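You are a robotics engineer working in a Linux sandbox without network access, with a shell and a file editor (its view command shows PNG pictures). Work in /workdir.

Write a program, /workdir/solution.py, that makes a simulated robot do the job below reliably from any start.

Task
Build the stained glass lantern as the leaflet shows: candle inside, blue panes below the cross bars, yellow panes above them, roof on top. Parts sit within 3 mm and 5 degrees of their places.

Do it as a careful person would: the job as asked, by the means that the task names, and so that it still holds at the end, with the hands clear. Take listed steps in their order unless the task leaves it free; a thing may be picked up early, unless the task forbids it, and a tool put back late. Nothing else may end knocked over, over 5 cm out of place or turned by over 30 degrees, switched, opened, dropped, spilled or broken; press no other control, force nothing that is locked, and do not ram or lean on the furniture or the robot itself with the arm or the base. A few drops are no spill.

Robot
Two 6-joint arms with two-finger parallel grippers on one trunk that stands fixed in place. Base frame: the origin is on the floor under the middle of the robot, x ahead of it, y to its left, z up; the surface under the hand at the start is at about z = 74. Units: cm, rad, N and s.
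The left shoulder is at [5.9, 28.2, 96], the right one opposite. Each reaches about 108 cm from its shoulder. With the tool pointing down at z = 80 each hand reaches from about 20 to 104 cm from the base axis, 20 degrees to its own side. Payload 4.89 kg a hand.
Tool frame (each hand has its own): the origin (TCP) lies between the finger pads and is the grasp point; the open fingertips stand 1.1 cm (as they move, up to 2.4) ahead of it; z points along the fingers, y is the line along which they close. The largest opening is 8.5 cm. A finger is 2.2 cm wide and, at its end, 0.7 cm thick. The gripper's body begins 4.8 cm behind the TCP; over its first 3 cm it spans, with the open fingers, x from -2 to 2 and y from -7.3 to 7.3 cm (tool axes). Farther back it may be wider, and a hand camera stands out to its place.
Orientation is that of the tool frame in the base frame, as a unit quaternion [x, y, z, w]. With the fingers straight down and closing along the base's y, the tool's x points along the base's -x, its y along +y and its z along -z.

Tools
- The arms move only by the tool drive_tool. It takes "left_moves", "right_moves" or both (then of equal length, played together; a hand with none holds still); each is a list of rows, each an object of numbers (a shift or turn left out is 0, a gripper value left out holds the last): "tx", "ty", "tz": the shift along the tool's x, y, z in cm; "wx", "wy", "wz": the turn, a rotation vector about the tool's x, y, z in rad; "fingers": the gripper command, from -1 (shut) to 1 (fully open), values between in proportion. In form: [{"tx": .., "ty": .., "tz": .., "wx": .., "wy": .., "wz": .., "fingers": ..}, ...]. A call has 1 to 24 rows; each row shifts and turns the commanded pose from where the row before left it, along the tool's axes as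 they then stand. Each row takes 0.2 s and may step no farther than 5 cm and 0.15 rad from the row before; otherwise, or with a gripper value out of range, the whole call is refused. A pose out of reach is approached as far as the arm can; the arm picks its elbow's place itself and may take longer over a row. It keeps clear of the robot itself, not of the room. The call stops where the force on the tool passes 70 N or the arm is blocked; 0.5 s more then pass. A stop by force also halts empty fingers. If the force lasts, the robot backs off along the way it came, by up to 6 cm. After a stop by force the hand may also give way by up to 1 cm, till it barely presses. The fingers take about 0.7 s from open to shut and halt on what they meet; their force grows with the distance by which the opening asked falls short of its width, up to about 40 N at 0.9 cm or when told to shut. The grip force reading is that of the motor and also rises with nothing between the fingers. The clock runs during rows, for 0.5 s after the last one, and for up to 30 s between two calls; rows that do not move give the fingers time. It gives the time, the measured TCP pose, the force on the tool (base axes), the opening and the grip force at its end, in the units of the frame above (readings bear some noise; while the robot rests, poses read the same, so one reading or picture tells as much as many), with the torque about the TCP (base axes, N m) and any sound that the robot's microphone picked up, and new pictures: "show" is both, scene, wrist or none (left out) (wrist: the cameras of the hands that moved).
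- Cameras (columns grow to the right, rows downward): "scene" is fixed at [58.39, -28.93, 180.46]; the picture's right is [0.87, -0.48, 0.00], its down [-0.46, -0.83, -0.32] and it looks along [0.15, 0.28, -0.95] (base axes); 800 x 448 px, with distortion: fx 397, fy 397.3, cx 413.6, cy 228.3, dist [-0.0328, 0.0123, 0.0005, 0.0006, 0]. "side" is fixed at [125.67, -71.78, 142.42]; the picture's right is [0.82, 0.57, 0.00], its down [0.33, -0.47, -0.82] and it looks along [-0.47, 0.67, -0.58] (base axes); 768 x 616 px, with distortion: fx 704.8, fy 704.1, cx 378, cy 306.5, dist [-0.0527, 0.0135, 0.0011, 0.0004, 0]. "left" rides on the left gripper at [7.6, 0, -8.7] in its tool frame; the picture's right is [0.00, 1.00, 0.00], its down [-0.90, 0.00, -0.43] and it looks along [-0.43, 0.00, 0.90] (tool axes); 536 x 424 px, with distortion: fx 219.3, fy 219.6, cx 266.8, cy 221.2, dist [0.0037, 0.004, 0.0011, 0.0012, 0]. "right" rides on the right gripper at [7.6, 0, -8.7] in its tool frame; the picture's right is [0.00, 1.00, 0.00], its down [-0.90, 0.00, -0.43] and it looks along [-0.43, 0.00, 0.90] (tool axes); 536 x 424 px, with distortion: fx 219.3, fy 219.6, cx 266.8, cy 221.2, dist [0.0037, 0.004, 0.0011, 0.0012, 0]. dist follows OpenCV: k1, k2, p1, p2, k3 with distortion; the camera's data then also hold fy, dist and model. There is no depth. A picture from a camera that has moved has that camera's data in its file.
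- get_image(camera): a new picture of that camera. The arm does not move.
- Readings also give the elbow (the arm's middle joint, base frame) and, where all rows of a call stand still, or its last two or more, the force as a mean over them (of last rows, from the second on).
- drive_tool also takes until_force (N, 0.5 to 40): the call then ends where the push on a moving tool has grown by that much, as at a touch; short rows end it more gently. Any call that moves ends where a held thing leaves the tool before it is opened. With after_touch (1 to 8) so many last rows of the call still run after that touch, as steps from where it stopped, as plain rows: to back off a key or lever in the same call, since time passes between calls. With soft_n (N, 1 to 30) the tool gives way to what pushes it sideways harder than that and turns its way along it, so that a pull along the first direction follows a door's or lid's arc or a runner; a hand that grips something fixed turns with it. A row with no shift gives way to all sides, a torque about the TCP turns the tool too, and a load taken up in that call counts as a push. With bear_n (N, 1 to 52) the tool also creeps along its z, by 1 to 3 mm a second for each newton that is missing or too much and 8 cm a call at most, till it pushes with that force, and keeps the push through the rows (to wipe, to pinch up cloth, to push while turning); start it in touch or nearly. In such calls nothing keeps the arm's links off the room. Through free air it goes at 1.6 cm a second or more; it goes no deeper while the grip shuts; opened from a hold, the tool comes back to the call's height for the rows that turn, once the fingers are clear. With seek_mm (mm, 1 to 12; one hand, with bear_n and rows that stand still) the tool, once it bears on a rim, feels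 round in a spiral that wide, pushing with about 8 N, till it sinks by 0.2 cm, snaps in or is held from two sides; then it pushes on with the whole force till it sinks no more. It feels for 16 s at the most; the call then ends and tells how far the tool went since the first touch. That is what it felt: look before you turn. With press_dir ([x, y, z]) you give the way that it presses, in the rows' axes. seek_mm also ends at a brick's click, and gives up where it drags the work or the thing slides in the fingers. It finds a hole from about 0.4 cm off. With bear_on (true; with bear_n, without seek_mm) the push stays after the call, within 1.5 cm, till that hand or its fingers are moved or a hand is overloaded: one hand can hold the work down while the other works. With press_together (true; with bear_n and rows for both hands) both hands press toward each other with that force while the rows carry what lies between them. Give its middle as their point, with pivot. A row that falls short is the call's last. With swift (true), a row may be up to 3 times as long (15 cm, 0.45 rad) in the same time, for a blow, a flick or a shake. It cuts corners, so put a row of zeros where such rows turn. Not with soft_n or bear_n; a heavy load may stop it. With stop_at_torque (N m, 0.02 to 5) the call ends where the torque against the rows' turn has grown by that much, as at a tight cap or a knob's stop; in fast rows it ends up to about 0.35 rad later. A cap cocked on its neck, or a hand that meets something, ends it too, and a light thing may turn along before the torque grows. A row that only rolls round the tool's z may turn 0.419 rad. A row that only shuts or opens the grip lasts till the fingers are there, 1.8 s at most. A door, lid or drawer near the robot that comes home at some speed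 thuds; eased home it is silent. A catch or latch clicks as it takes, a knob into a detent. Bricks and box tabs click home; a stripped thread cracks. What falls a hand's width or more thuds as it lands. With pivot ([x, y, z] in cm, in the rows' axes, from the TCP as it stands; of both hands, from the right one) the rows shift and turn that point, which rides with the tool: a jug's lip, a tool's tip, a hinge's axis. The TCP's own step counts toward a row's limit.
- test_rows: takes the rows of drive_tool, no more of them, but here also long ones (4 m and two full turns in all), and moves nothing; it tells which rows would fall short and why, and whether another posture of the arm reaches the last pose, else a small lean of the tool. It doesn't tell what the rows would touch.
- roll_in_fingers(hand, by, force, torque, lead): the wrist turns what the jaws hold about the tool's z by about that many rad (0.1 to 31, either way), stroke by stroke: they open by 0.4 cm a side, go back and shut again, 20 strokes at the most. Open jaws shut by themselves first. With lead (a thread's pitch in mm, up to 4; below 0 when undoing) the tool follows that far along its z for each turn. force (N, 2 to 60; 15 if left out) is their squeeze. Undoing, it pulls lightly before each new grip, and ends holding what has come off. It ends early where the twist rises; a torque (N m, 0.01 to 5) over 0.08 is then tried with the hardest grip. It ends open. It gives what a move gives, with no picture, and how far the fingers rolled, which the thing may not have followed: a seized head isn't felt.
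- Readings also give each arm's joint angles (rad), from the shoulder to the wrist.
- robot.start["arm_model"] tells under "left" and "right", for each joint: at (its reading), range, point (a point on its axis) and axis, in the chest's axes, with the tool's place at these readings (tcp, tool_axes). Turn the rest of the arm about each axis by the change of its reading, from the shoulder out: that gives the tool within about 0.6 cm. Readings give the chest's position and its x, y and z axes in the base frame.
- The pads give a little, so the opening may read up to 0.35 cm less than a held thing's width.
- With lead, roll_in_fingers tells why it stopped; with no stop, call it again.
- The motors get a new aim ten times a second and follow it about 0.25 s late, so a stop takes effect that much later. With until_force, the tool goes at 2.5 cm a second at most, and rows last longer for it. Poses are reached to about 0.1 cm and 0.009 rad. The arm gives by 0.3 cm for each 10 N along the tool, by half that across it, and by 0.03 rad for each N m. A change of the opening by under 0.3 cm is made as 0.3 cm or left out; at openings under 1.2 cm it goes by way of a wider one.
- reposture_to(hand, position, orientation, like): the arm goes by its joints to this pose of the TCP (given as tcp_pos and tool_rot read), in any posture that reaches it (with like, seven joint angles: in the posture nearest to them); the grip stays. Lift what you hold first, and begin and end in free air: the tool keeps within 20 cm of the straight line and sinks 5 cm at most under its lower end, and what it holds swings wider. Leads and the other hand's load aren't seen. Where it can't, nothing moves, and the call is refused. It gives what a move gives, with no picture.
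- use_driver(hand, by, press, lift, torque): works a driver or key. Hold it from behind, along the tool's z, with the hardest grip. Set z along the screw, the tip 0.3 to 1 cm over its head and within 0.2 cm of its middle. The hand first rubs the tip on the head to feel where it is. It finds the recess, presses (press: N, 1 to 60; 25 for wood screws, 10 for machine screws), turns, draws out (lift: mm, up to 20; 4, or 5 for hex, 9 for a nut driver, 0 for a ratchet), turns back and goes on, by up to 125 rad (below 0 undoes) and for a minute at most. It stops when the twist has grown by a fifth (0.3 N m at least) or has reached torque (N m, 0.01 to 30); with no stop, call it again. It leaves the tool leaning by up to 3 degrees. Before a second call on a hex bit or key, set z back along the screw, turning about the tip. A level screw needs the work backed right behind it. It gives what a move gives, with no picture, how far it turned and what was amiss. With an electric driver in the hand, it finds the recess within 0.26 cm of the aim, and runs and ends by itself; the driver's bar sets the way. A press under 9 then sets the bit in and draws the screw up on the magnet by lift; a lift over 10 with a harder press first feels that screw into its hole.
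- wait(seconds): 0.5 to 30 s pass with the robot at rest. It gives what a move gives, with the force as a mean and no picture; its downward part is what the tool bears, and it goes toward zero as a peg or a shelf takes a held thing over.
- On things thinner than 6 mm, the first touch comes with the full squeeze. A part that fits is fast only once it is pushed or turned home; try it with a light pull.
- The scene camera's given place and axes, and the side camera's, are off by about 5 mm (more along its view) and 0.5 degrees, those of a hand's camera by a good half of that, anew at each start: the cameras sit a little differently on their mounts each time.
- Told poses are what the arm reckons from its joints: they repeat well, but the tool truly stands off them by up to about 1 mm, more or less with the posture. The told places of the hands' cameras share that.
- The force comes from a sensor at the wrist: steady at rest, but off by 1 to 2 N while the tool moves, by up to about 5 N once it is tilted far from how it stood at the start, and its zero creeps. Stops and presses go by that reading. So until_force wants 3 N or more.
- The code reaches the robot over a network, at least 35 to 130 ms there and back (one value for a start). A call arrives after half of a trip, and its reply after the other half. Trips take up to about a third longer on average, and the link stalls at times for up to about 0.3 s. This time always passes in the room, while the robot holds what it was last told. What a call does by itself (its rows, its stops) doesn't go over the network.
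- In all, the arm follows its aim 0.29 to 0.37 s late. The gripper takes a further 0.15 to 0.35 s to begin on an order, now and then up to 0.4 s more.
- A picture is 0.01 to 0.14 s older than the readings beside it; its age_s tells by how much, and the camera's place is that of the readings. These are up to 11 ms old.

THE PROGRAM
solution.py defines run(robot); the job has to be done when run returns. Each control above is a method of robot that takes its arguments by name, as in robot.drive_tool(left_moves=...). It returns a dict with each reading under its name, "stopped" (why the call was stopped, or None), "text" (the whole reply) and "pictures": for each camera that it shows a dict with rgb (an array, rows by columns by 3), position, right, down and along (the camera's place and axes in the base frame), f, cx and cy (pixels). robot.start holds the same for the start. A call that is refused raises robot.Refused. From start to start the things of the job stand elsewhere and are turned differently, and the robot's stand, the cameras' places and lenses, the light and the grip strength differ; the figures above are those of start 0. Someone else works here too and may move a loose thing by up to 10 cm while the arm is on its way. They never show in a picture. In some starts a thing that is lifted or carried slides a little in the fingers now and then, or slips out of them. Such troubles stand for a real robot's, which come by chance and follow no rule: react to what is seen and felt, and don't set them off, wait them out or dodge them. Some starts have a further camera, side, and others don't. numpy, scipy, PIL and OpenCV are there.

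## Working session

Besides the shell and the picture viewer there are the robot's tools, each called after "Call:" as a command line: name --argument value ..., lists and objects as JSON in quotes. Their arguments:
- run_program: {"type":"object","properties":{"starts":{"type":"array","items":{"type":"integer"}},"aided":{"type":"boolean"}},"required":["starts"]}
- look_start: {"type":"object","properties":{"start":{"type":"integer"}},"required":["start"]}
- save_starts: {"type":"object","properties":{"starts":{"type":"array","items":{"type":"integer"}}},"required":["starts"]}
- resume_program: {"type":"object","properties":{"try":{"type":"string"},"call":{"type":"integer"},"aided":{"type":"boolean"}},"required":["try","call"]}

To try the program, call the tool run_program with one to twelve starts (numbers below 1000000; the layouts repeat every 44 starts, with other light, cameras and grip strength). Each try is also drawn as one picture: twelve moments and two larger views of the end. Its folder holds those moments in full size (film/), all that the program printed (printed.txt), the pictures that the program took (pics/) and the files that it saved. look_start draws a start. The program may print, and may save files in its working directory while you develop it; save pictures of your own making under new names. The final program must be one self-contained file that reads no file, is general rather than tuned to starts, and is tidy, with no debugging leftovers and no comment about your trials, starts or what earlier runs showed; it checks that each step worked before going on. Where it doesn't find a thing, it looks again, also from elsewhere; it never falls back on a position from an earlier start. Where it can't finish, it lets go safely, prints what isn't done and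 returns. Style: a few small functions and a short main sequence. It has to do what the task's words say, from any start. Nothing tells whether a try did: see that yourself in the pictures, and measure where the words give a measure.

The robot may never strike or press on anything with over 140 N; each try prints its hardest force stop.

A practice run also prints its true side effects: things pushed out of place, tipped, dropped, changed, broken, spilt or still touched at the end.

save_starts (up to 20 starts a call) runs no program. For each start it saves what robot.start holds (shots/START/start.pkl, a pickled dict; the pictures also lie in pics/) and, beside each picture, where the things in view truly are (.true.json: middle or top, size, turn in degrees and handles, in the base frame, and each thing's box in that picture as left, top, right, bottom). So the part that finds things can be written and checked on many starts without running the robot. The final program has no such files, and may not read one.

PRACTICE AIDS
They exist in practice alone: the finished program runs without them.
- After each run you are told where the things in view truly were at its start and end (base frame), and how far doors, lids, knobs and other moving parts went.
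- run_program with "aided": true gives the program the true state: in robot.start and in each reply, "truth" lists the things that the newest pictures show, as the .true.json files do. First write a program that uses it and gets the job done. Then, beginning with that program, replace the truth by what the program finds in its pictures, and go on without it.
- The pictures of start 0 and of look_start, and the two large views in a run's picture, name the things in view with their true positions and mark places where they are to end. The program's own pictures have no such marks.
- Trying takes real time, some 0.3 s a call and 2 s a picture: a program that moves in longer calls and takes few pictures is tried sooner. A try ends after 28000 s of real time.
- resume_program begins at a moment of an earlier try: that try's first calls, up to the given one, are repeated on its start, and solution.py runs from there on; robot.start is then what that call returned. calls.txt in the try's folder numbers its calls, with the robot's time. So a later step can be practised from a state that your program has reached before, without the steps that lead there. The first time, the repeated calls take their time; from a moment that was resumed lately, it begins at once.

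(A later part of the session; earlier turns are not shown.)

```bash
cd /workdir/dev; cat p4_task.py
```

```text
# ---------------------------------------------------------------- what each part needs

Grip = namedtuple("Grip", "T width opening give cost")
Kind = namedtuple("Kind", "shape colour turn grips steady")
Seat = namedtuple("Seat", "name T entry")


def grips(width, slack, height, yaws, leans, shift=0, give=0.5, cost=0):
    """Grips with the pads' middle at a height on the part; `give` is how far they may stay off the floor."""
    return [Grip(flat(yaw=yaw) @ pointing(shift, 0, height, 0, lean) @ pose((0, 0, 0.9 - tips(width))), width,
                 min(OPEN, width + 2 * slack), give, cost + 2 * abs(lean))
            for yaw, lean in product(yaws, np.radians(leans))]


def lying(shape):
    """The pose in which the shape lies on its side on z = 0, with its middle over the origin."""
    points = carry(pose(turn=(QUARTER, 0, 0)), shape.points)
    return pose((*-points.mean(0)[:2], -points[:, 2].min()), (QUARTER, 0, 0))


ALL_ROUND, FOUR_WAYS = np.arange(24) * np.pi / 12, np.arange(4) * QUARTER
ACROSS, ENDWISE = FOUR_WAYS[::2], FOUR_WAYS[1::2]
LEANS, SLANTED, ON_SIDE = (0, -12, 12, -24, 24), (-45, 45), (-90, 90)
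PANE_GRIPS = (grips(0.3, 0.75, 4.3, ACROSS, LEANS[:3]) + grips(0.3, 0.75, 4.9, ACROSS, LEANS, cost=0.1)
              + grips(0.3, 0.75, 5.0, ACROSS, (-7, 7), cost=0.1) + grips(0.3, 0.75, 4.3, ACROSS, (0,), -0.4, cost=0.2)
              + grips(0.3, 0.75, 4.3, ACROSS, (-45, -55), -2.7) + grips(6.9, 0.5, 2.7, ENDWISE, ON_SIDE, give=1.3))
POST_GRIPS = grips(1.4, 0.9, 11.8, FOUR_WAYS, (0,))
POST_GRIPS += [grip for height in (7.5, 4, 10.5) for grip in grips(1.4, 0.7, height, FOUR_WAYS, ON_SIDE, give=1.0)]
BAR_GRIPS = [grip for slack, shift in product((0.6, 0.3), (0, -0.7, 0.7, -1.8, 1.8))
             for grip in grips(0.9, slack, 1.0, ACROSS, LEANS[:3], shift, cost=abs(shift) + 1.2 - 2 * slack)]
BAR_GRIPS += [grip for slack, shift in product((0.6, 0.3), (0, -0.5, 0.5, -0.9, 0.9))
              for grip in grips(6.9, slack, 1.0, ENDWISE, LEANS[:3], shift, cost=4 + abs(shift) - 2 * slack)]
KINDS = {
    "foot": Kind(FOOT, DARK, QUARTER, [
        grip._replace(T=flat(yaw=side) @ flat(y=3.17) @ grip.T) for side in FOUR_WAYS for yaw in ACROSS for lean in (0, -18, 18, -32, 32)
        for grip in grips(2.85, 0.68, 3.62 + abs(lean) / 70, [yaw], [lean], shift=-0.5 * np.sign(lean))], True),
    "sleeve": Kind(SLEEVE, BRASS, 0, grips(4.0, 0.9, 2.15, ALL_ROUND, LEANS + SLANTED), True),
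    "candle": Kind(CANDLE, WHITE, 0, grips(3.4, 0.7, 4.05, ALL_ROUND, LEANS + SLANTED), True),
    "post": Kind(POST, STEEL, QUARTER, POST_GRIPS, False),
    "blue pane": Kind(PANES[BLUE], BLUE, np.pi, PANE_GRIPS, False),
    "yellow pane": Kind(PANES[YELLOW], YELLOW, np.pi, PANE_GRIPS, False),
    "cross bar": Kind(BAR, GREY, np.pi, BAR_GRIPS, True),
    "roof": Kind(ROOF, COPPER, QUARTER, grips(2.1, 1.0, 5.3, ALL_ROUND, LEANS[:3]), True),
}
LEAFLET = ([Seat("sleeve", flat(z=2.6), 3.2)], [Seat("candle", flat(z=3.0), 5.4)],
           [Seat("post", flat(x, y, 0.8), 3.2) for x, y in CORNERS],
           *[[Seat(name, flat(x, y, z, yaw), 15.8) for x, y, yaw in SIDES]
             for name, z in (("blue pane", 3.2), ("cross bar", 8.6), ("yellow pane", 9.6))],
           [Seat("roof", flat(z=14.65), 15.8)])
LEVEL = np.array([1, 1, 0, 0, 0, 0.1])
MOUNT = np.array([0.25, 0.25, 0.35, 0.005, 0.005, 0.005])
SEEN, BORNE_OUT = 0.15, 0.3
REACH = 82.5
NUDGES = [(0, 0), (0, 0), (0.2, 0), (0, 0), (-0.2, 0), (0, 0.2), (0, 0), (0, -0.2), (0.2, 0.2), (-0.2, -0.2), (0.2, -0.2), (-0.2, 0.2)]


class Bench:
    """The table as the cameras have shown it, and the two arms that work on it."""

    def __init__(self, robot):
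        self.things, self.racks, self.lantern, self.missed = [], [], [], []
        self.surveys, self.sure = 0, False
        self.left, self.right = Arm(robot, "left", self.things), Arm(robot, "right", self.things)
        self.left.other, self.right.other = self.right, self.left

    @property
    def foot(self):
        return self.lantern[0]

    @property
    def frame(self):
        return [thing for thing in self.lantern if thing.name in ("foot", "post")]

    @property
    def trays(self):
        return [rack[0] for rack in self.racks]

    @property
    def held(self):
        return [arm.held for arm in (self.left, self.right) if arm.held]

    def group(self, thing):
        """The thing and all that moves with it."""
        return next((group for group in (self.lantern, *self.racks) if thing in group), [thing])

    def lacking(self, name):
        return sum(seat.name == name for step in LEAFLET for seat in step) - sum(thing.name == name for thing in self.things)

    def miss(self, thing):
        self.missed.append(Thing(thing.name, thing.shape, thing.T))
        raise Lost(f"the {thing.name} is not where it was")

    def add(self, name, T, shape=None):
        self.things.append(Thing(name, shape or KINDS[name].shape, T))
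        return self.things[-1]

    def loose(self, name):
        return [thing for thing in self.things if thing.name == name and thing not in self.lantern]

    def floor(self, x, y):
        points = np.stack(np.broadcast_arrays(x, y, TABLE), -1)
        return TABLE + FLOOR * np.any([(abs(carry(inv(t.T), points)[..., :2]) < (10.3, 14)).all(-1) for t in self.trays], axis=0)

    def area(self, step, front=14, back=20, sides=23):
        """A grid of points on the table and the trays, out to these distances from the trays' middles."""
        right, left = (tray.T[:2, 3] for tray in self.trays)
        x, y = (a.ravel() for a in np.meshgrid(np.arange(min(left[0], right[0]) - front, left[0] + back, step),
                                               np.arange(right[1] - sides, left[1] + sides, step)))
        return np.c_[x, y, self.floor(x, y)]

    def park(self, arm):
        side = 1 if arm is self.left else -1
        tray = self.trays[side > 0].T[:3, 3]
        goal = pointing(tray[0] - 22, tray[1] + (18 if side > 0 else -4), TABLE + 26)
        if norm(arm.T[:3, 3] - goal[:3, 3]) > 1:
            arm.travel(goal)

    @contextmanager
    def imagining(self, things):
        self.things += things
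        try:
            yield
        finally:
            del self.things[len(self.things) - len(things):]


# ---------------------------------------------------------------- finding the parts

def overview(bench):
    """Pictures of the whole table from above everything on it, each time from other places."""
    left, right, views = bench.left, bench.right, []
    dx, dy, turn = ((0, 0, 0), (-3, 4, 0.3), (-1, -4, -0.25))[bench.surveys % 3]
    for arm, x, y, yaw, lean, wanted in (
            (right, 75, -42, 0, 0, 1), (right, 86, -44, 0.5, -0.26, 1),
            (left, 75, 16, 0, 0, 1), (left, 86, 14, 0, -0.26, 1), (left, 80, 0, 0, -0.26, 1), (left, 62, 26, 0, 0, 0),
            (right, 88, -26, 0, -0.26, 1), (right, 75, -26, 0, 0, 1), (right, 75, -8, 0, 0, 1), (right, 86, -8, 0, -0.26, 1),
            (right, 66, -36, 0, 0, 0)):
        arm.travel(pointing(x + dx, y + dy, TABLE + 28.5, yaw + turn, lean), OPEN)
        if wanted:
            views.append(arm.look())
            views[-1].hands += [Thing(part.name, part.shape, part.T) for part in bench.held]
    for arm in (left, right):
        arm.wood = np.median([view.table_tint()[:2] for view in views if view.arm is arm], axis=0)
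    bench.surveys += 1
    return views


def close_look(arm, point, distance, yaw):
    """A picture of a point from about this distance, with the hand turned so and leaning as its reach needs."""
    outward = unit((point - arm.base) * (1, 1, 0))
    for farther, lean, turn in sorted(product((0, 4, 8, 12), (0, 0.2, 0.4, 0.6), (1, 0.6, 0.2)), key=lambda c: c[0] / 15 + c[1] - c[2]):
        T = pose(turn=lean * np.cross(outward, (0, 0, 1))) @ pointing(yaw=yaw * turn)
        T[:3, 3] = point - T[:3, :3] @ (CAMERA + (distance + farther) * unit(np.array([-0.2, 0, 1])))
        if arm.room(T, OPEN) > 1.5:
            arm.travel(T, OPEN)
            return arm.look()
    raise Setback(f"the {arm.side} camera cannot get a close view")


def sweep(bench, name, views, count):
    """Looks all over the table for parts of a kind that are not known yet, and adds them."""
    kind, search, points, found = KINDS[name], Search(views, bench.things), bench.area(0.6), []
    rests = [np.eye(4)] + [lying(kind.shape)] * (bench.surveys > 1 and name not in ("foot", "roof", "cross bar"))
    for rest in rests * (count > 0):
        upright, middle = rest[2, 2] > 0.9, carry(rest, kind.shape.middle)
        tint = np.mean([search.tinted(kind.colour, points + (0, 0, h * middle[2])) for h in (0.6, 1.1, 1.6)], axis=0)
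        places = points[np.argsort(-tint)[:min(2500, (tint > 0.1).sum())]]
        yaws = np.arange(0, (kind.turn or 0.01) if upright else 2 * np.pi, 0.72 / (norm(kind.shape.half[:2]) if upright else kind.shape.radius))
        found += search.best(kind.shape, (flat(*places.T[..., None], yaws) @ rest).reshape(-1, 4, 4), 0.6, 2 * count + 2)
    added, missed = [], [thing.middle for thing in bench.missed if thing.name == name]
    for rating, T in sorted(found, key=lambda match: any(norm(carry(match[1], kind.shape.middle) - m) < 1.5 for m in missed) - match[0]):
        core = carry(T, (kind.shape.points + kind.shape.middle) / 2)
        if len(added) < count and rating > SEEN and all(t.shape.distance(carry(inv(t.T), core)).min() > -0.1 for t in bench.things):
            added.append(bench.add(name, T))
            locate(bench, added[-1], views)
    DBG.note("sweep", name, np.array([r for r, _ in sorted(found, key=lambda m: -m[0])][:count + 2]), [t.middle for t in added])  #D
    return added


def find_trays(bench, views):
    """The trays are pale oblongs on the darker table; the roof may cover a corner of one."""
    search, found = Search(views, bench.lantern), []
    ground = np.array(list(product(np.arange(50, 115.0), np.arange(-85, 55.0), [TABLE + FLOOR])))
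    plan = np.maximum(search.tinted(PLY, ground), search.tinted(COPPER, ground)).reshape(65, 140)
    x, y, yaw = (a.ravel() for a in np.meshgrid(np.arange(66, 96, 1.2), np.arange(-62, 30, 1.2), np.arange(-0.42, 0.43, 0.07)))
    poses = flat(x, y, TABLE, yaw)
    inside, outside = (map_coordinates(plan, (poses[:, :2, :2] @ TRAY.edges[::4, :2].T * size + poses[:, :2, 3:] - ground[0, :2, None])
                                       .swapaxes(0, 1), order=1).mean(1) for size in (0.88, 1.14))
    contrast = inside - outside
    for _ in range(2):
        T = poses[contrast.argmax()]
        near = around(T, T[:, 3], np.arange(-1.6, 1.7, 0.4), np.arange(-0.08, 0.09, 0.02))
        rating = search.rate(TRAY, near, 1.5)
        DBG.note("tray", round(rating.max(), 2), round(contrast.max(), 2), near[rating.argmax()][:2, 3])  #D
        if rating.max() < SEEN / 2:
            raise Setback("the two trays are not to be seen")
        found.append(near[rating.argmax()])
        contrast[norm(poses[:, :2, 3] - T[:2, 3], axis=1) < 24] = -1
    bench.things[:] = bench.lantern + bench.held
    bench.racks = [[bench.add("tray", T, TRAY)] for T in sorted(found, key=lambda T: T[1, 3])]
    right, left = (tray.T[:2, 3] for tray in bench.trays)
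    for x, y, height in ((left[0] + 35, left[1] + 55, 19), (right[0] + 14, right[1] - 56, 16), (left[0] + 58, left[1] - 10, 35)):
        bench.add("surroundings", flat(x, y, TABLE), Shape(box(30, 30, 0, height, edges=""), step=3))


def find_racked(bench, views):
    """The holders on each tray, and the posts or panes that stand in them."""
    search = Search(views, bench.things)
    for rack, slots, yaw, holder, names in ((bench.racks[0], POST_SLOTS, 0, POST_HOLDER, ["post"]),
                                            (bench.racks[1], PANE_SLOTS, QUARTER, PANE_HOLDER, ["blue pane", "yellow pane"])):
        slots = [rack[0].T @ flat(x, y, FLOOR, yaw) for x, y in slots]
        rack += [bench.add("holder", slot, holder) for slot in slots]
        changes = around(np.eye(4), rack[0].middle, np.arange(-1.2, 1.3, 0.2), np.arange(-3, 4) * 0.015)
        ratings = np.array([[search.rate(KINDS[name].shape, changes @ slot, 1) for name in names] for slot in slots])
        best = ratings.max(1).sum(0).argmax()
        DBG.note("slots", ratings[..., best].T)  #D
        for slot, rating in sorted(zip(slots, ratings[..., best]), key=lambda pair: -pair[1].max()):
            if rating.max() > 0.7 * SEEN and bench.lacking(names[rating.argmax()]):
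                rack.append(bench.add(names[rating.argmax()], slot))
        best_fit(rack, changes[best, None], 0.3 * LEVEL, rack[0].T, rack, views, bench.things)


def calibrate(bench, arm, views, group):
    """Finds how the camera really sits on its hand, from views of a group of things at different turns."""
    views, before, results = [view for view in views if view.arm is arm], group[0].T, []
    for offset in np.vstack([np.zeros(3), np.diag((0.4, 0.4, 0.6)), -np.diag((0.4, 0.4, 0.6))]):
        shift(group, before @ inv(group[0].T))
        for view in views:
            view.T = view.told @ pose(offset)
        fit(group, views, [Play(views, MOUNT), Play(group, 0.5 * LEVEL, group[0].T)], bench.things, (6, 5, 4, 3, 2, 1.5, 1.5))
        results.append((min(support(group, [view], bench.things) for view in views[-3:]), inv(views[0].told) @ views[0].T, group[0].T))
    score, mount, after = max(results, key=lambda result: result[0])
    DBG.note("mount", arm.side, mount[:3, 3], turn_of(mount), np.array([r[0] for r in results]))  #D
    if score < BORNE_OUT:
        raise Lost(f"the {arm.side} camera's views do not agree")
    shift(group, after @ inv(group[0].T))
    arm.mount, arm.calibrated = mount, True
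    for view in views:
        view.T = view.told @ mount


def shift(things, change):
    for thing in things:
        thing.T = change @ thing.T


def locate(bench, thing, views, reach=1.5):
    """Measures anew where a thing stands, with all that moves with it; tells whether it is still about there."""
    group, eye = bench.group(thing), views[0].T[:3, 3]
    search = Search(views, [t for t in bench.things if t not in group and t.name != "surroundings"
                            and norm(t.middle - eye) < norm(thing.middle - eye) + 0.5])
    size = norm(group[0].shape.half[:2])
    turns = np.arange(-3, 3.1) * 0.25 / size if KINDS[thing.name].turn or thing.T[2, 2] < 0.9 else [0]
    changes = around(np.eye(4), thing.middle, np.arange(-reach, reach + 0.01, 0.15), turns)
    moves = np.c_[changes[:, :2] @ np.r_[thing.middle, 1] - thing.middle[:2], changes[:, 1, 0] * size]
    rating = sum(search.rate(t.shape, changes @ t.T, 1.2) for t in group if t.name in KINDS) * (1 - 0.1 * norm(moves, axis=1))
    before = thing.T  #D
    score = best_fit(group, changes[peaks(rating, moves, 4, 0.35)], 0.2 * LEVEL, flat(*thing.middle), group, views, bench.things)
    own = support(bench.frame if group is bench.lantern else [thing], views, bench.things)
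    DBG.note("  locate", thing.name, "s %.2f %.2f" % (score, own), "at", thing.middle, "moved", (inv(before) @ thing.T)[:3, 3], "%.3f" % turn_of(thing.T @ inv(before))[2], DBG.error(thing))  #D
    DBG.shot("locate " + thing.name, views, [thing], bench)  #D
    return own > BORNE_OUT


def search_foot(bench, views):
    """Puts the lantern where the pictures show a foot."""
    built = bench.lantern
    bench.things[:] = [thing for thing in bench.things if thing not in built]
    for found in sweep(bench, "foot", views, 1):
        bench.things.remove(found)
        built += [found][len(built):]
        shift(built, max((found.T @ flat(yaw=yaw) @ inv(bench.foot.T) for yaw in FOUR_WAYS), key=lambda T: T[0, 0]))
    bench.things += built


def foot_views(bench):
    """Close views of the foot from three sides, which have to agree on its place."""
    views = []
    for yaw in (-1.2, 0, 1.2):
        views.append(close_look(bench.right, bench.foot.middle, 18, yaw))
        locate(bench, bench.foot, views[-1:])
    if not bench.right.calibrated:
        calibrate(bench, bench.right, views, bench.lantern)
    if not locate(bench, bench.foot, views, 0.6):
        bench.miss(bench.foot)
    return views


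def survey(bench):
    """Finds all that is on the table; the first time, also how the cameras sit."""
    for arm in (bench.left, bench.right)[:2 * len(bench.racks)]:
        bench.park(arm)
    views = overview(bench)
    find_trays(bench, views)
    sweep(bench, "roof", views, bench.lacking("roof"))
    find_racked(bench, views)
    if not bench.left.calibrated:
        views += [close_look(bench.left, carry(bench.trays[1].T, np.array([x, -4, 1])), 24, yaw) for x, yaw in ((2, -1.2), (-4, 0), (0, 1.0))]
        bench.park(bench.left)
        calibrate(bench, bench.left, views, bench.racks[1])
    if len(bench.lantern) < 4 or not locate(bench, bench.foot, views):
        search_foot(bench, views)
    if not bench.lantern:
        raise Lost("the foot is not to be seen")
    close = foot_views(bench)
    for view in views:
        view.T = view.told @ view.arm.mount
    views += close
    fit(bench.racks[0], views, [Play(bench.racks[0], 0.3 * LEVEL, bench.trays[0].T)], bench.things)
    for name in ("sleeve", "candle", "post", "blue pane", "yellow pane", "cross bar"):
        sweep(bench, name, views, bench.lacking(name))
    DBG.shot("survey", views, [t for t in bench.things if t.name != "surroundings"], bench)  #D
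    bench.sure = True
```

```bash
cd /workdir/dev; cat p3_arm.py
```

```text
# ---------------------------------------------------------------- moving

DOWN = np.diag([-1.0, 1, -1, 1])
CAMERA = np.array([7.6, 0, -8.7])
OPEN = 8.5
MARGIN = 1.3


def pointing(x=0, y=0, z=0, yaw=0, lean=0):
    """A tool pose that points down and leans about its closing line."""
    return flat(x, y, z, yaw) @ DOWN @ pose(turn=(0, lean, 0))


def raised(T, height):
    return flat(z=height) @ T


def split(T):
    """A tool pose as place, swing away from straight down, and twist about the upright."""
    swing = unit(np.cross((0, 0, -1), T[:3, 2])) * np.arccos(np.clip(-T[2, 2], -1, 1))
    upright = pose(turn=-swing) @ T @ DOWN
    return np.r_[T[:3, 3], swing[:2], np.arctan2(upright[1, 0], upright[0, 0])]


def joined(rows):
    """The tool poses that split into these rows."""
    poses = flat(*rows[:, :3].T, rows[:, 5]) @ DOWN
    poses[:, :3, :3] = Rotation.from_rotvec(rows[:, [3, 4, 4]] * (1, 1, 0)).as_matrix() @ poses[:, :3, :3]
    return list(poses)


def between(start, end, step, turn=0.13):
    """Evenly spaced tool poses after start, up to end."""
    a, b = split(start), split(end)
    count = int(max(norm((b - a)[:3]) / step, norm((b - a)[3:]) / turn)) + 1
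    return joined(a + (b - a) * np.arange(1, count + 1)[:, None] / count)


class Arm:
    def __init__(self, robot, side, things):
        self.robot, self.side, self.things = robot, side, things
        model = robot.start["arm_model"][side]
        self.base = np.add(robot.start["chest position"], model["point"][0])
        self.offset = 13.3 if side == "right" else -13.3
        self.other = self.held = self.hold = None
        self.mount, self.calibrated, self.wood = np.eye(4), False, None
        self.read(robot.start)
        self.aim = self.T

    def read(self, reply):
        self.T = pose(reply[self.side + "_tcp_pos"], Rotation.from_quat(reply[self.side + "_tool_rot"]).as_rotvec())
        self.opening, self.force = reply[self.side + "_width"], np.array(reply[self.side + "_wrist_force"])
        if self.held:
            self.held.T = self.T @ self.hold

    def hand(self, T=None, opening=None):
        opening = self.opening if opening is None else opening
        return Thing("hand", gripper(round(min(max(opening, 0), OPEN), 1)), self.T if T is None else T)

    def look(self):
        picture = self.robot.get_image(camera=self.side)["pictures"][self.side]
        view = View(picture, self, [self.hand(), self.other.hand()])
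        DBG.view(view, picture)  #D
        return view

    def joints(self, T):
        """The reach left over at this tool pose (below 0: none), and the places of the wrist's joints."""
        wrist = T[:3, 3] - 24.2 * T[:3, 2]
        x, y, _ = wrist - self.base
        heading = np.arctan2(y, x) - np.arcsin(self.offset / max(np.hypot(x, y), 14))
        across = np.array([-np.sin(heading), np.cos(heading), 0])
        link = np.cross(T[:3, 2], across)
        elbow_side = wrist - 10 * unit(link)
        forearm = elbow_side - self.offset * across
        awkward = norm(link) < 0.4 or T[:3, 0] @ unit(link) > 0.95 or abs(split(T)[5]) > 2.6
        return -1 if awkward else 81.3 - norm(forearm - self.base), np.array([wrist, elbow_side, forearm])

    def room(self, T, opening=None, without=(), loaded=False):
        """The clearance of the arm at this tool pose, counted up to 2 cm; below 0 if out of reach."""
        spare, joints = self.joints(T)
        if spare < 0:
            return -9
        movers = [self.hand(T, opening)]
        if loaded and self.held:
            movers.append(Thing("load", self.held.shape, T @ self.hold))
        least = min(2, joints[:, 2].min() - TABLE - 8, *[mover.bottom - TABLE for mover in movers])
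        if self.other not in without:
            other = self.other.hand()
            least = min(least, movers[0].gap(other, 4.5) - 2.5, movers[-1].gap(other),
                        norm(joints[:, None] - self.other.joints(self.other.T)[1], axis=2).min() - 14)
        for thing in self.things:
            if thing is not self.held and thing not in without and least > -0.5:
                least = min(least, *[m.gap(thing) for m in movers])
                if thing.shape.half[2] > 4:
                    least = min(least, thing.shape.distance(carry(inv(thing.T), joints)).min() - 6.5)
        return least

    def fits(self, T, opening, rise, without=(), least=0.08):
        """Whether the hand can come straight down to this pose from `rise` above it."""
        heights = np.r_[0, np.linspace(rise, 0, int(rise / 2.5) + 1, endpoint=False)]
        return (self.joints(raised(T, rise))[0] > 10 * least
                and all(self.room(raised(T, h), opening, without) > least + 0.02 * h for h in heights))

    def drive(self, poses, **options):
        """Leads the tool through the poses; tells whether it got to the last one without a stop."""
        for first in range(0, len(poses), 24):
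            line = [self.aim, *poses[first:first + 24]]
            steps = [inv(a) @ b for a, b in zip(line, line[1:])]
            rows = [dict(zip(("tx", "ty", "tz", "wx", "wy", "wz"), map(float, (*s[:3, 3], *turn_of(s))))) for s in steps]
            reply = self.robot.drive_tool(**{self.side + "_moves": rows}, **options)
            self.read(reply)
            self.aim = line[-1]
            DBG.drive(self, reply, options)  #D
            if reply["stopped"] or "out of reach" in reply["text"]:
                self.aim = self.T
                return False
        return True

    def move(self, goal, step=4.8):
        self.follow(between(self.aim, goal, step))

    def follow(self, poses):
        self.drive(poses)
        self.check_hold()
        if norm(self.T[:3, 3] - poses[-1][:3, 3]) > 1:
            raise Setback(f"the {self.side} hand was stopped on its way")

    def check_hold(self):
        if self.held and self.opening < self.width - min(0.5, 0.6 * self.width):
            part, self.held = self.held, None
            self.things.remove(part)
            raise Lost(f"the {part.name} slipped out of the {self.side} hand")

    def lower(self, legs, force=4):
        """Goes down along (pose, step) legs until something is touched; gives the height left to go."""
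        poses = [self.aim]
        for goal, step in legs:
            poses += between(poses[-1], goal, step)
        aimed = poses[-1]
        if not self.drive(poses[1:], until_force=force):
            self.aim = raised(aimed, self.T[2, 3] - aimed[2, 3])
        self.check_hold()
        return self.T[2, 3] - aimed[2, 3]

    def settle(self, goal, point, within):
        """Comes down on the pose so that a point of the tool frame stands as exactly as the arm allows."""
        for _ in range(4):
            self.aim = self.T
            self.follow(between(self.aim, raised(goal, 0.4), 1.5) + between(raised(goal, 0.4), goal, 0.25))
            miss = carry(self.T, point) - carry(goal, point)
            if norm(miss[:2]) < within:
                break
        DBG.note("   settle miss", miss, _)  #D

    def grip(self, opening):
        self.read(self.robot.drive_tool(**{self.side + "_moves": [{"fingers": 2 * opening / OPEN - 1}]}))
        DBG.note("   grip", self.side, opening, "->", self.opening, "F", self.force)  #D

    def travel(self, goal, opening=None):
        """Goes to the pose by a free way; an empty hand then has the opening asked for."""
        change = 0 if self.held or opening is None else opening - self.opening
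        if change < -0.3:
            self.grip(opening)
        for T in self.route(goal):
            self.move(T, 3.5 if self.held else 4.8)
        if change > 0.3:
            self.grip(opening)

    def route(self, goal):
        """The corners of a short free way, picked from poses straight above both ends and scattered between them."""
        ends = [(T, min(MARGIN, self.room(T, loaded=True)) - 0.2) for T in (self.aim, goal)]

        def free(T):
            wanted = min(MARGIN, *[least + 0.12 * norm((T - end)[:3, 3]) for end, least in ends])
            return self.room(T, loaded=True) > max(wanted, -0.4)

        def passable(a, b):
            poses = between(a, b, 1.3, 0.12)
            return all(map(free, poses[3::4] + poses[1::4] + poses[::2]))

        if passable(self.aim, goal):
            return [goal]
        first, last = ([end, *takewhile(lambda T: self.room(T, loaded=True) > least, between(end, raised(end, 24), 2))] for end, least in ends)
        a, b, random = split(self.aim), split(goal), np.random.default_rng(0)
        scattered = a + (b - a) * random.uniform(-0.3, 1.3, (240, 1)).clip(0, 1) + random.normal((-3, 0, 5, 0, 0, 0), (8, 8, 6, 0.1, 0.1, 0.3), (240, 6))
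        nodes = first + last + list(filter(free, joined(scattered)))
        places = np.array([split(T) for T in nodes]) * (1, 1, 1.3, 12, 12, 6)
        cost, sure = norm(places[:, None] - places, axis=2) + 5, np.zeros((len(nodes),) * 2, bool)
        end = len(first)
        sure[:end, :end] = sure[end:end + len(last), end:end + len(last)] = True
        for _ in range(2500):
            following, way = dijkstra(cost, indices=end, return_predecessors=True)[1], [0]
            while following[way[-1]] >= 0:
                way.append(following[way[-1]])
            for i, j in zip(way, way[1:]):
                if not sure[i, j] and not passable(nodes[i], nodes[j]):
                    cost[i, j] = cost[j, i] = 0
                    break
                sure[i, j] = sure[j, i] = True
            else:
                if way[-1] == end:
                    return [nodes[i] for i in way[1:]]
                break
        raise Setback(f"the {self.side} hand finds no free way")
```

```bash
cd /workdir/dev; cat p2_vision.py
```

```text
# ---------------------------------------------------------------- seeing

def ramp(value, none, full):
    return np.clip((value - none) / (full - none), 0, 1)


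def slopes_of(image):
    return [cv2.Sobel(image, cv2.CV_32F, *order) / 8 for order in ((1, 0), (0, 1))]


class View:
    """One picture of a hand camera, freed of distortion, with the camera's pose."""

    def __init__(self, picture, arm, hands):
        self.arm, self.hands = arm, hands
        axes = Rotation.from_matrix(np.transpose([picture[k] for k in ("right", "down", "along")]))
        self.told = pose(picture["position"], axes.as_rotvec())
        self.T = self.told @ arm.mount
        self.focal = np.array([picture["f"], picture.get("fy", picture["f"])])
        self.centre = np.array([picture["cx"], picture["cy"]]) - 0.5
        K = np.diag([*self.focal, 1.0])
        K[:2, 2] = self.centre
        self.size = np.array(picture["rgb"].shape[1::-1])
        maps = cv2.initUndistortRectifyMap(K, np.array(picture.get("dist", [0.0] * 5)), None, K, tuple(self.size), cv2.CV_32FC1)
        self.rgb = cv2.remap(picture["rgb"].astype(np.float32), *maps, cv2.INTER_CUBIC, borderMode=cv2.BORDER_REPLICATE).clip(0, 255)

    def pixels(self, points):
        local = (points - self.T[:3, 3]) @ self.T[:3, :3]
        return local[..., :2] / np.maximum(local[..., 2:], 0.5) * self.focal + self.centre

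    def within(self, pixels, border=4):
        return ((pixels > border) & (pixels < self.size - 1 - border)).all(-1)

    @cached_property
    def smooth(self):
        return cv2.GaussianBlur(np.sqrt(self.rgb + 10), (0, 0), 0.6)

    @cached_property
    def lines(self):
        """At each pixel: how surely an edge passes (a vector at twice its angle), and where it gets bluer."""
        gx, gy = slopes_of(self.smooth)
        xx, yy, xy = (cv2.GaussianBlur((a * b).sum(2), (0, 0), 0.7) for a, b in ((gx, gx), (gy, gy), (gx, gy)))
        bluer = np.dstack(slopes_of(cv2.GaussianBlur(self.tints[..., 1], (0, 0), 0.8)))
        crest = (xx + yy) / (cv2.dilate(xx + yy, np.ones((3, 3))) + 1e-6)
        return np.dstack([np.dstack([xx - yy, 2 * xy]) * (crest ** 2 / (xx + yy + 0.06))[..., None],
                          bluer / np.sqrt((bluer ** 2).sum(2, keepdims=True) + 0.0002)])

    @cached_property
    def tints(self):
        """Redness, blueness and brightness at each pixel."""
        red, green, blue = cv2.split(np.log(cv2.GaussianBlur(self.rgb, (0, 0), 1) + 8))
        return np.dstack([red - green, blue - green, green])

    def table_tint(self):
        points = np.array(list(product(np.arange(68, 104.0), np.arange(-56, 28.0), [TABLE])))
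        u, v = self.pixels(points).T.astype(int).clip(0, self.size[:, None] - 1)
        return np.median(self.tints[v, u][self.uncovered([])[v, u] > 0], axis=0)

    @cached_property
    def colours(self):
        """How well each pixel suits each colour class, judged against the table's wood."""
        red, blue, light = cv2.split(self.tints - np.float32([*self.arm.wood, 0]))
        off_wood = np.hypot(red, blue)[:self.size[1] * 2 // 3]
        light = light - np.median(light[:len(off_wood)][off_wood < max(0.06, np.percentile(off_wood, 5))])
        rust = red + blue / 2
        return np.dstack([ramp(blue - 0.3 * light.clip(0, 0.3), -0.05, 0.15) * ramp(blue, 0.45, 0.35),
                          ramp(light, 0, -0.5) * ramp(blue, -0.15, 0.1) * ramp(blue, 0.45, 0.35),
                          ramp(light, -0.3, 0.45) * ramp(blue, 0.03, 0.2),
                          ramp(blue, -0.2, -0.45) * ramp(light, 0.2, -0.2) * ramp(rust, 0.12, 0),
                          ramp(rust, 0.06, 0.18) * ramp(blue, 0.2, 0.05),
                          ramp(blue, 0.3, 0.5),
                          ramp(blue, -0.15, -0.35) * ramp(light, -0.7, -0.3) * ramp(rust, 0.05, -0.05),
                          ramp(blue, 0.03, 0.1) * ramp(light, -0.3, 0.1) * ramp(blue, 0.45, 0.35),
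                          ramp(blue, -0.25, 0.2) * ramp(blue, 0.45, 0.35)])

    def uncovered(self, things):
        """1 where neither a hand nor one of the things fills the picture."""
        mask = np.zeros(self.size[::-1], np.float32)
        mask[3:-3, 3:-3] = 1
        for thing in [*things, *self.hands]:
            for corners in thing.shape.corners[thing.name in ("tray", "surroundings"):]:
                points = carry(thing.T, corners)
                if ((points - self.T[:3, 3]) @ self.T[:3, 2]).min() > 1:
                    outline = cv2.convexHull(self.pixels(points).round().astype(np.int32))
                    cv2.polylines(cv2.fillConvexPoly(mask, outline, 0), [outline], True, 0, 3)
        return mask

    def edges_of(self, thing, things):
        """The thing's edge points in plain sight and their directions, in the base frame."""
        eye, shape = self.T[:3, 3], thing.shape
        edges = shape.edges[shape.facing(shape.edges, carry(inv(thing.T), eye))[0]]
        points = carry(thing.T, edges[:, :3])
        seen = self.within(self.pixels(points), 7)
        others = [other for other in {thing, *things, *self.hands} if other.name != "surroundings"] * int(seen.any())
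        sight = thing.middle - eye
        for other in others:
            aside = other.middle - eye
            aside -= sight * min(max(aside @ sight / (sight @ sight), 0), 1)
            if seen.any() and norm(aside) < other.shape.radius + shape.radius:
                swell = 0.15 if other in self.hands else -0.03
                back = inv(other.T)
                seen[seen] = ~other.shape.hides(carry(back, eye), carry(back, points[seen]), swell)
        return points[seen], edges[seen, 3:6] @ thing.T[:3, :3].T

    def match(self, points, directions, radius):
        """Looks across each edge point for the picture's edge: offsets, weights and slopes."""
        at = self.pixels(points)
        along = unit(self.pixels(points + 0.01 * directions) - at)
        across = along[:, ::-1] * (1, -1)
        steps = np.arange(-radius - 0.75, radius + 0.8, 0.25)
        grid = at[:, None, None] + steps[:, None, None] * across[:, None, None] + [[-1], [0], [1]] * along[:, None, None]
        profile = np.stack([map_coordinates(self.smooth[..., c], [grid[..., 1], grid[..., 0]], order=1, mode="nearest")
                            for c in range(3)], -1).mean(2)
        rise = norm(profile[:, 4:] - profile[:, :-4], axis=2)
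        before, here, after, steps = rise[:, :-2], rise[:, 1:-1], rise[:, 2:], steps[3:-3]
        crests = np.where((here >= before) & (here >= after), here, 0)
        best = np.arange(len(at)), np.argmax(crests * np.exp(-0.5 * (steps / radius) ** 2), 1)
        bend = np.minimum(before[best] - 2 * here[best] + after[best], -1e-6)
        offsets = steps[best[1]] + 0.125 * np.clip((before[best] - after[best]) / bend, -1, 1)
        slopes = np.stack([((self.pixels(points + 0.01 * axis) - at) * across).sum(1) for axis in np.eye(3)], 1) / 0.01
        return offsets, np.clip(crests[best] / 0.5 - 0.2, 0, 1), slopes

    def bears_out(self, points, directions):
        """How well the picture shows an edge at each point, and one that runs in that direction."""
        offsets, weights, _ = self.match(points, directions, 1.5)
        at = self.pixels(points)
        u, v = unit(self.pixels(points + 0.01 * directions) - at).T
        cosine, sine = (map_coordinates(self.lines[..., k], at.T[::-1], order=1) for k in (0, 1))
        return (weights * np.exp(-2 * offsets ** 2) + cosine * (v * v - u * u) - sine * 2 * u * v) / 2


class Play:
    """Room for things or cameras to move as one, with its spread along and about a frame's axes."""

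    def __init__(self, members, spread, frame=None):
        self.members, self.spread, self.frame, self.moved = members, np.array(spread) + 1e-5, frame, np.zeros(6)

    def frame_of(self, member):
        return member.T if self.frame is None else self.frame


def fit(fitted, views, plays, things, radii=(3, 2, 1.5, 1.5)):
    """Moves the plays' members until the fitted things' edges lie on those in the pictures."""
    spread = np.concatenate([play.spread for play in plays])
    for radius in radii:
        rows, offsets, weights = [np.zeros((0, len(spread)))], [[]], [[]]
        for view, thing in product(views, fitted):
            points, directions = view.edges_of(thing, things)
            offset, weight, slopes = view.match(points, directions, radius)
            row = np.zeros((len(points), len(plays), 6))
            for (k, play), (member, sign) in product(enumerate(plays), ((thing, 1), (view, -1))):
                if member in play.members:
                    F = play.frame_of(member)
                    row[:, k] += sign * np.hstack([slopes @ F[:3, :3], np.cross(points - F[:3, 3], slopes) @ F[:3, :3]])
            rows.append(row.reshape(len(points), len(spread)))
            offsets.append(offset)
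            weights.append(weight)
        J, offsets, weights = np.vstack(rows), np.concatenate(offsets), np.concatenate(weights)
        moved, step = np.concatenate([play.moved for play in plays]), np.zeros(len(spread))
        for scale in (radius, radius / 2, radius / 3, radius / 3):
            JW = J.T * (weights / (1 + ((offsets - J @ step) / scale) ** 2))
            step = np.linalg.solve(JW @ J + np.diag(spread ** -2), JW @ offsets - moved / spread ** 2)
        for play, change in zip(plays, step.reshape(-1, 6)):
            play.moved = play.moved + change
            for member in play.members:
                F = play.frame_of(member)
                member.T = F @ pose(change[:3], change[3:]) @ inv(F) @ member.T


def support(shown, views, things):
    """The share of the things' visible edges that the pictures bear out."""
    shares = np.hstack([view.bears_out(*view.edges_of(thing, things)) for view, thing in product(views, shown)])
    return shares.sum() / (len(shares) + 5)


def best_fit(group, changes, spread, frame, shown, views, things):
    """Fits things or a camera from where they are and from each changed place; keeps the best, and gives its support."""
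    before, results = [member.T for member in group], []
    for change in [np.eye(4), *changes]:
        for member, T in zip(group, before):
            member.T = change @ T
        fit(shown, views, [Play(group, spread, frame)], things, (2, 1.5, 1.5))
        results.append((support(shown, views, things) - 0.04 * bool(results), [member.T for member in group]))
    DBG.note("    best_fit", np.array([r[0] for r in results]))  #D
    score, poses = max(results, key=lambda result: result[0])
    for member, T in zip(group, poses):
        member.T = T
    return score


def peaks(rating, places, count, apart):
    """Which entries rate best, of those whose places lie apart."""
    best = []
    for _ in range(count):
        best.append(rating.argmax())
        rating = np.where(norm(places - places[best[-1]], axis=1) < apart, -1, rating)
    return best


class Search:
    """Rates poses of a shape by the edges and colours that the known things leave unexplained."""

    def __init__(self, views, things):
        self.views, self.maps = views, {}
        self.masks = [view.uncovered(things) for view in views]

    def line_maps(self, blur):
        if blur not in self.maps:
            self.maps[blur] = [cv2.GaussianBlur(view.lines * mask[..., None], (0, 0), blur)
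                               for view, mask in zip(self.views, self.masks)]
        return self.maps[blur]

    def rate(self, shape, poses, blur=0.5, edges=120):
        edges, spots = shape.edges[::1 + len(shape.edges) // edges], shape.spots[::1 + len(shape.spots) // 150]
        classes, sums = spots[:, 6].astype(int), np.zeros((6, len(poses)))
        for view, mask, lines in zip(self.views, self.masks, self.line_maps(blur)):
            chosen = np.flatnonzero(view.within(view.pixels(poses[:, :3] @ np.r_[shape.middle, 1]), 0))
            for part in np.array_split(chosen, 1 + len(chosen) // 1500):
                M = np.float32(inv(view.T) @ poses[part])[:, :3]
                eyes = -np.einsum("kji,kj->ki", M[..., :3], M[..., 3])
                (x, y, z), at = self.project(view, M, edges)
                dx, dy, dz = np.moveaxis(M[..., :3] @ np.float32(edges[:, 3:6].T), 1, 0)
                nx, ny = y * dz - z * dy, z * dx - x * dz
                length = np.sqrt(nx * nx + ny * ny) + 1e-6
                nx, ny, line = nx / length, ny / length, lines[at]
                seen, side = shape.facing(edges, eyes)
                weight, side, counted = seen * length / (z * z + 100), side * edges[:, 14], 0.85 * mask[at] + 0.15
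                _, at = self.project(view, M, spots)
                shown = mask[at] * (unit(eyes - shape.middle) @ spots[:, 3:6].T).clip(0)
                sums[:, part] += [term.sum(1) for term in (
                    weight * (line[..., 0] * (nx * nx - ny * ny) + line[..., 1] * 2 * nx * ny), weight * counted,
                    weight * -side * (line[..., 2] * nx + line[..., 3] * ny), weight * abs(side) * counted,
                    shown * view.colours[(*at, classes)], shown)]
        edge, outline, colour = sums[0::2] / (sums[1::2] + [[0.05], [0.05], [0.5]])
        return np.sqrt(edge.clip(0) * (outline if edges[:, 14].any() else edge).clip(0)) * (0.3 + 0.7 * colour)

    @staticmethod
    def project(view, M, rows):
        x, y, z = np.moveaxis(M[..., :3] @ np.float32(rows[:, :3].T) + M[..., 3:], 1, 0)
        z = z.clip(1)
        return (x, y, z), tuple((c / z * float(view.focal[k]) + float(view.centre[k] + 0.5)).astype(np.int32).clip(0, view.size[k] - 1)
                                for k, c in ((1, y), (0, x)))

    def best(self, shape, poses, step, tries=3):
        """The best separate matches near the given poses, which lie a step apart: [(rating, pose)]."""
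        rating, middles, found = self.rate(shape, poses, 2.5 * step, 60), poses[:, :3] @ np.r_[shape.middle, 1], []
        while len(found) < tries and rating.max(initial=0) > 0:
            T = poses[rating.argmax()]
            rating[rating.argmax()] = 0
            for fine, blur in ((step, 2.5 * step), (step / 2, 1.2), (step / 4, 0.8)):
                shifts = fine * np.arange(-2, 3)
                near = around(T, carry(T, shape.middle), shifts, shifts / shape.radius / 1.5)
                scores = self.rate(shape, near, blur)
                T = near[scores.argmax()]
            rating[(abs(carry(inv(T), middles) - shape.middle) < 1.4 * shape.half + step).all(1)] = 0
            found.append((scores.max(), T))
        return sorted(found, key=lambda match: -match[0])

    def tinted(self, colour, points):
        """How well the pictures suit a colour class at the points."""
        total, count = np.zeros(len(points)), 0.3
        for view, mask in zip(self.views, self.masks):
            u, v = view.pixels(points).T.astype(int).clip(0, view.size[:, None] - 1)
            total, count = total + mask[v, u] * cv2.blur(view.colours[..., colour], (3, 3))[v, u], count + mask[v, u]
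        return total / count
```

```bash
cd /workdir/dev; cat mock.py g1.py g2.py ed.py dbg.py build.py
```

```text
"""kinematic mock of the task layer on surveyed worlds"""
import off; from off import *
import traceback
G=off.__dict__
class Mock:
    def __init__(s):
        s.T={'left':pointing(60,28,100),'right':pointing(66,-36,102)}; s.w={'left':8.5,'right':8.5}; s.t=0; s.n=0
        s.start={'arm_model':{k:{'point':[[6,y,0]]} for k,y in(('left',42),('right',-42))},'chest position':[0,0,96],**s.rep()}
    def rep(s):
        r={'stopped':None,'text':''}
        for k,T in s.T.items(): r.update({k+'_tcp_pos':T[:3,3],k+'_tool_rot':Rotation.from_matrix(T[:3,:3]).as_quat(),k+'_width':s.w[k],k+'_wrist_force':[0,0,0]})
        return r
    def drive_tool(s,**a):
        s.n+=1
        for k in s.T:
            for row in a.get(k+'_moves',[]):
                v=[row.get(q,0) for q in('tx','ty','tz','wx','wy','wz')]
                assert norm(v[:3])<=5 and norm(v[3:])<=.15,v
                s.T[k]=s.T[k]@pose(v[:3],v[3:]); s.t+=.2
                if 'fingers' in row:
                    s.w[k]=(row['fingers']+1)*4.25; s.t+=.7
                    if s.w[k]<.01 and 'grip' in sys._getframe(2).f_locals: s.w[k]=sys._getframe(2).f_locals['grip'].width
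        s.t+=.6
        return s.rep()
def world(b,st):
    W=pickle.load(open(f'/workdir/dev/worlds/w{st}.pkl','rb'))
    for name,T,half in W:
        sh=TRAY if name=='tray' else (PANE_HOLDER if half[0]>2 else POST_HOLDER) if name=='holder' else Shape(box(30,30,0,19 if half[2]==15 else 2*half[2],edges=""),step=3) if name=='surroundings' else None
        t=b.add(name,T,sh)
        if name=='tray': b.racks.append([t])
        if name=='foot': b.lantern.append(t)
        if name=='post' or 'pane' in name: b.racks[name!='post'].append(t)
def trial(st,edit=None):
    m=Mock(); keep={}; m.Refused=KeyboardInterrupt
    def survey(b):
        if not keep:
            world(b,st); keep['b']=b
            if edit: edit(b)
        b.sure=True
    def persist(b,step,*a):
        if not b.sure: survey(b)
        try: step(b,*a)
        except Setback as e: keep['e']='SETBACK '+str(e)+' @'+' '.join(f.name for f in traceback.extract_tb(e.__traceback__)[1:]); raise
    def press(b):
        arm,part=b.right,b.lantern[-1]; arm.grip(max(0,arm.width-1.4)); top=next(T for T in between(arm.aim,raised(arm.aim,-9),0.04) if arm.hand(T).gap(part)<0)
        if arm.room(top,without=[part,b.left])<.1 or abs(arm.hand(top).bottom-part.top+1.8*(part.name=='candle'))>.4: keep['p']=keep.get('p','')+' press %s %.2f %.2f'%(part.name,arm.room(top,without=[part,b.left]),arm.hand(top).bottom-part.top)
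        arm.move(raised(top,max(t.top for t in b.lantern)-part.top+3),2)
    def count(f):
        def g(*a): keep[f.__name__]=keep.get(f.__name__,0)+1; return f(*a)
        return g
    G.update(survey=survey,persist=persist,locate=lambda *a,**k:True,measure=lambda b:None,foot_views=lambda *a:None,press_home=press,print=lambda *a:0,**{f.__name__:count(f) for f in ORIG})
    Arm.look=lambda s:None
    t0=time.process_time()
    G['run'](m); del G['print']
    print(st,keep.get('e','ok'),len(keep['b'].lantern),'sim %.0f calls %d cpu %.0f'%(m.t,m.n,time.process_time()-t0),*[keep.get(f.__name__,0) for f in ORIG],keep.get('p',''),flush=True)
    return keep['b']
ORIG=[hand_over,set_down]
if __name__=='__main__':
    note=DBG.note
    DBG.note=lambda *a: sys.stdout.write(' '.join(map(str,a))+'\n') if len(sys.argv)==2 and not a[0].startswith('  ') else None
    for st in sys.argv[1:]: trial(st)
from mock import *
def H(g,o,back=0): return Thing('h',gripper(o),g.T@pose((0,0,-back)))
R=[(0,-.4,4.3),(0,-.8,4.3),(0,-.8,4.9),(-7,0,4.9),(-7,-.3,4.9),(-12,0,4.9),(-12,.5,4.9)]
print(R)
b=Bench(Mock()); world(b,1)
for x,y in CORNERS: b.lantern.append(b.add('post',b.foot.T@flat(x,y,.8)))
shift(b.lantern,flat(75,-15,74)@inv(b.foot.T)); b.things[:]=b.lantern
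print([[int(b.right.fits(b.foot.T@flat(0,3.8,z)@grips(.3,.75,h,[0],[l],s)[0].T,1.3,5)) for z in(3.2,9.6)] for l,s,h in R])
for lean in (25,30,35,40,45):
  for sh,h in ((2.7,4.3),(3.1,4.3),(2.7,3.1),(3.1,3.1)):
    g1=grips(.3,.75,h,[0],[-lean],-sh)[0]; row=[]
    for l,s,h2 in R:
        g2=grips(.3,.75,h2,[np.pi],[l],s)[0]
        row.append(min(min(H(g1,.3).gap(H(g2,1.8,k)),H(g1,1.8,k).gap(H(g2,.3))) for k in (0,1,3)))
    print(lean,sh,h,np.array(row).round(1))
from mock import *
def why(arm,T,op,part):
    sp,J=arm.joints(T)
    if sp<.8: return 'reach%.0f'%sp
    h=arm.hand(T,op); L=[(h.gap(t),t.name) for t in arm.things if t is not part]+[(t.shape.distance(carry(inv(t.T),J)).min()-6.5,'J'+t.name) for t in arm.things if t.shape.half[2]>4]+[(J[:,2].min()-TABLE-8,'Jlow')]
    g,n=min(L); return 'ok' if g>.08 else '%s%.1f'%(n[:8],g)
for st in sys.argv[1:]:
    b=Bench(Mock()); world(b,st); b.park(b.right); print(st,b.trays[1].T[:2,3],b.foot.T[:2,3])
    for p in b.loose('blue pane'):
        print('  ',p.middle[:2].round(0),[why(b.left,p.T@g.T,g.opening,p) for g in grips(.3,.75,4.3,ACROSS,(-25,-35,-45,-55),-2.7)])
print([split(p.T@g.T)[3:] for g in grips(.3,.75,4.3,ACROSS,(-45,),-2.7)])
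def sub(f,pairs):
    s=open(f).read()
    for a,b in pairs:
        assert s.count(a)==1,(f,a,s.count(a))
        s=s.replace(a,b)
    open(f,'w').write(s)
def cut(f,a,b,new):
    s=open(f).read(); i=s.index(a); j=s.index(b,i) if b else len(s)
    open(f,'w').write(s[:i]+new+s[j:])
import pickle, time, traceback
class Debug:
    def __init__(s):
        s.out=open('out.txt','w',buffering=1); s.log=open('log.pkl','wb'); s.n=0; s.t=0; s.c0=time.process_time(); s.truth=None
        np.set_printoptions(precision=2,suppress=True,linewidth=250)
    def wrap(s,robot):
        class P:
            def __getattr__(_,k):
                f=getattr(robot,k)
                if not callable(f) or k=='Refused': return f
                def g(**a):
                    r=f(**a); s.n+=1; s.t=r.get('t',s.t); s.truth=r.get('truth') or s.truth; return r
                return g
        return P()
    def note(s,*a):
        f=lambda x: np.array2string(x,precision=3 if np.abs(x).max(initial=0)<1 else 2) if isinstance(x,np.ndarray) else ('['+' '.join(map(f,x))+']' if isinstance(x,(list,tuple)) else str(x))
        print('%d %.0fs c%.0f'%(s.n,s.t,time.process_time()-s.c0),*map(f,a),file=s.out)
    def put(s,x): pickle.dump(x,s.log); s.log.flush()
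    def view(s,v,pic):
        v.n=s.n
        s.put(('view',s.n,v.arm.side,{k:x for k,x in pic.items() if k!='rgb'},[(h.T,o) for h,o in zip(v.hands,(v.arm.opening,v.arm.other.opening))],pic and s.truth))
    def drive(s,arm,rep,opt):
        miss=arm.T[:3,3]-arm.aim[:3,3]
        extra=[l for l in rep['text'].split('\n') if not l.startswith(('left_','right_','chest','t:','left joints','right joints')) and 'changed by as much' not in l]
        if opt or rep['stopped'] or extra or norm(miss)>.2: s.note('   drive',arm.side[0],arm.T[:3,3],'miss',miss,'F',arm.force,'w',arm.opening,'STOP' if rep['stopped'] else '',*[e[:260] for e in extra])
    def shot(s,tag,views,shown,bench):
        th=bench.things+[t for t in shown if t not in bench.things]
        s.put(('shot',s.n,tag,[(v.n,v.T,v.arm.wood) for v in views],[(t.name,s.shape(t.shape),t.T,t in shown,t in bench.lantern) for t in th]))
    def error(s,t):
        c=[np.array(x['centre']) for x in s.truth or [] if x['name'].split()[-1]==t.name.split()[-1]]
        m=t.middle
        e=min((m-x for x in c),key=norm,default=None)
        return ['ERR',e] if e is not None and norm(e)<2 else ''
    def shape(s,sh):
        for k,v in globals().items():
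            if v is sh: return k
        return 'PANES[BLUE]' if sh is PANES[BLUE] else 'PANES[YELLOW]' if sh is PANES[YELLOW] else 'Shape(box(30,30,0,%g,edges=""),step=3)'%(2*sh.half[2])
DBG=Debug()
import glob,sys,re
src=''.join(open(f).read() for f in sorted(glob.glob('/workdir/dev/p[0-9]_*.py')))
mode=sys.argv[1] if len(sys.argv)>1 else 'dbg'
if mode=='final':
    src=''.join(l for l in src.splitlines(True) if not l.rstrip().endswith('#D')).rstrip()+'\n'
else:
    src+='\n'+open('/workdir/dev/dbg.py').read()
    if mode!='dbg': src+='\n'+open('/workdir/dev/'+mode).read()
    src+='''
_run=run
def run(robot):
    try: _run(DBG.wrap(robot))
    except Exception: DBG.note(traceback.format_exc()); print(traceback.format_exc()[-90:])
    DBG.note('END')
'''
open('/workdir/solution.py','w').write(src); compile(src,'s','exec'); print(len(src.splitlines()),'lines')
```

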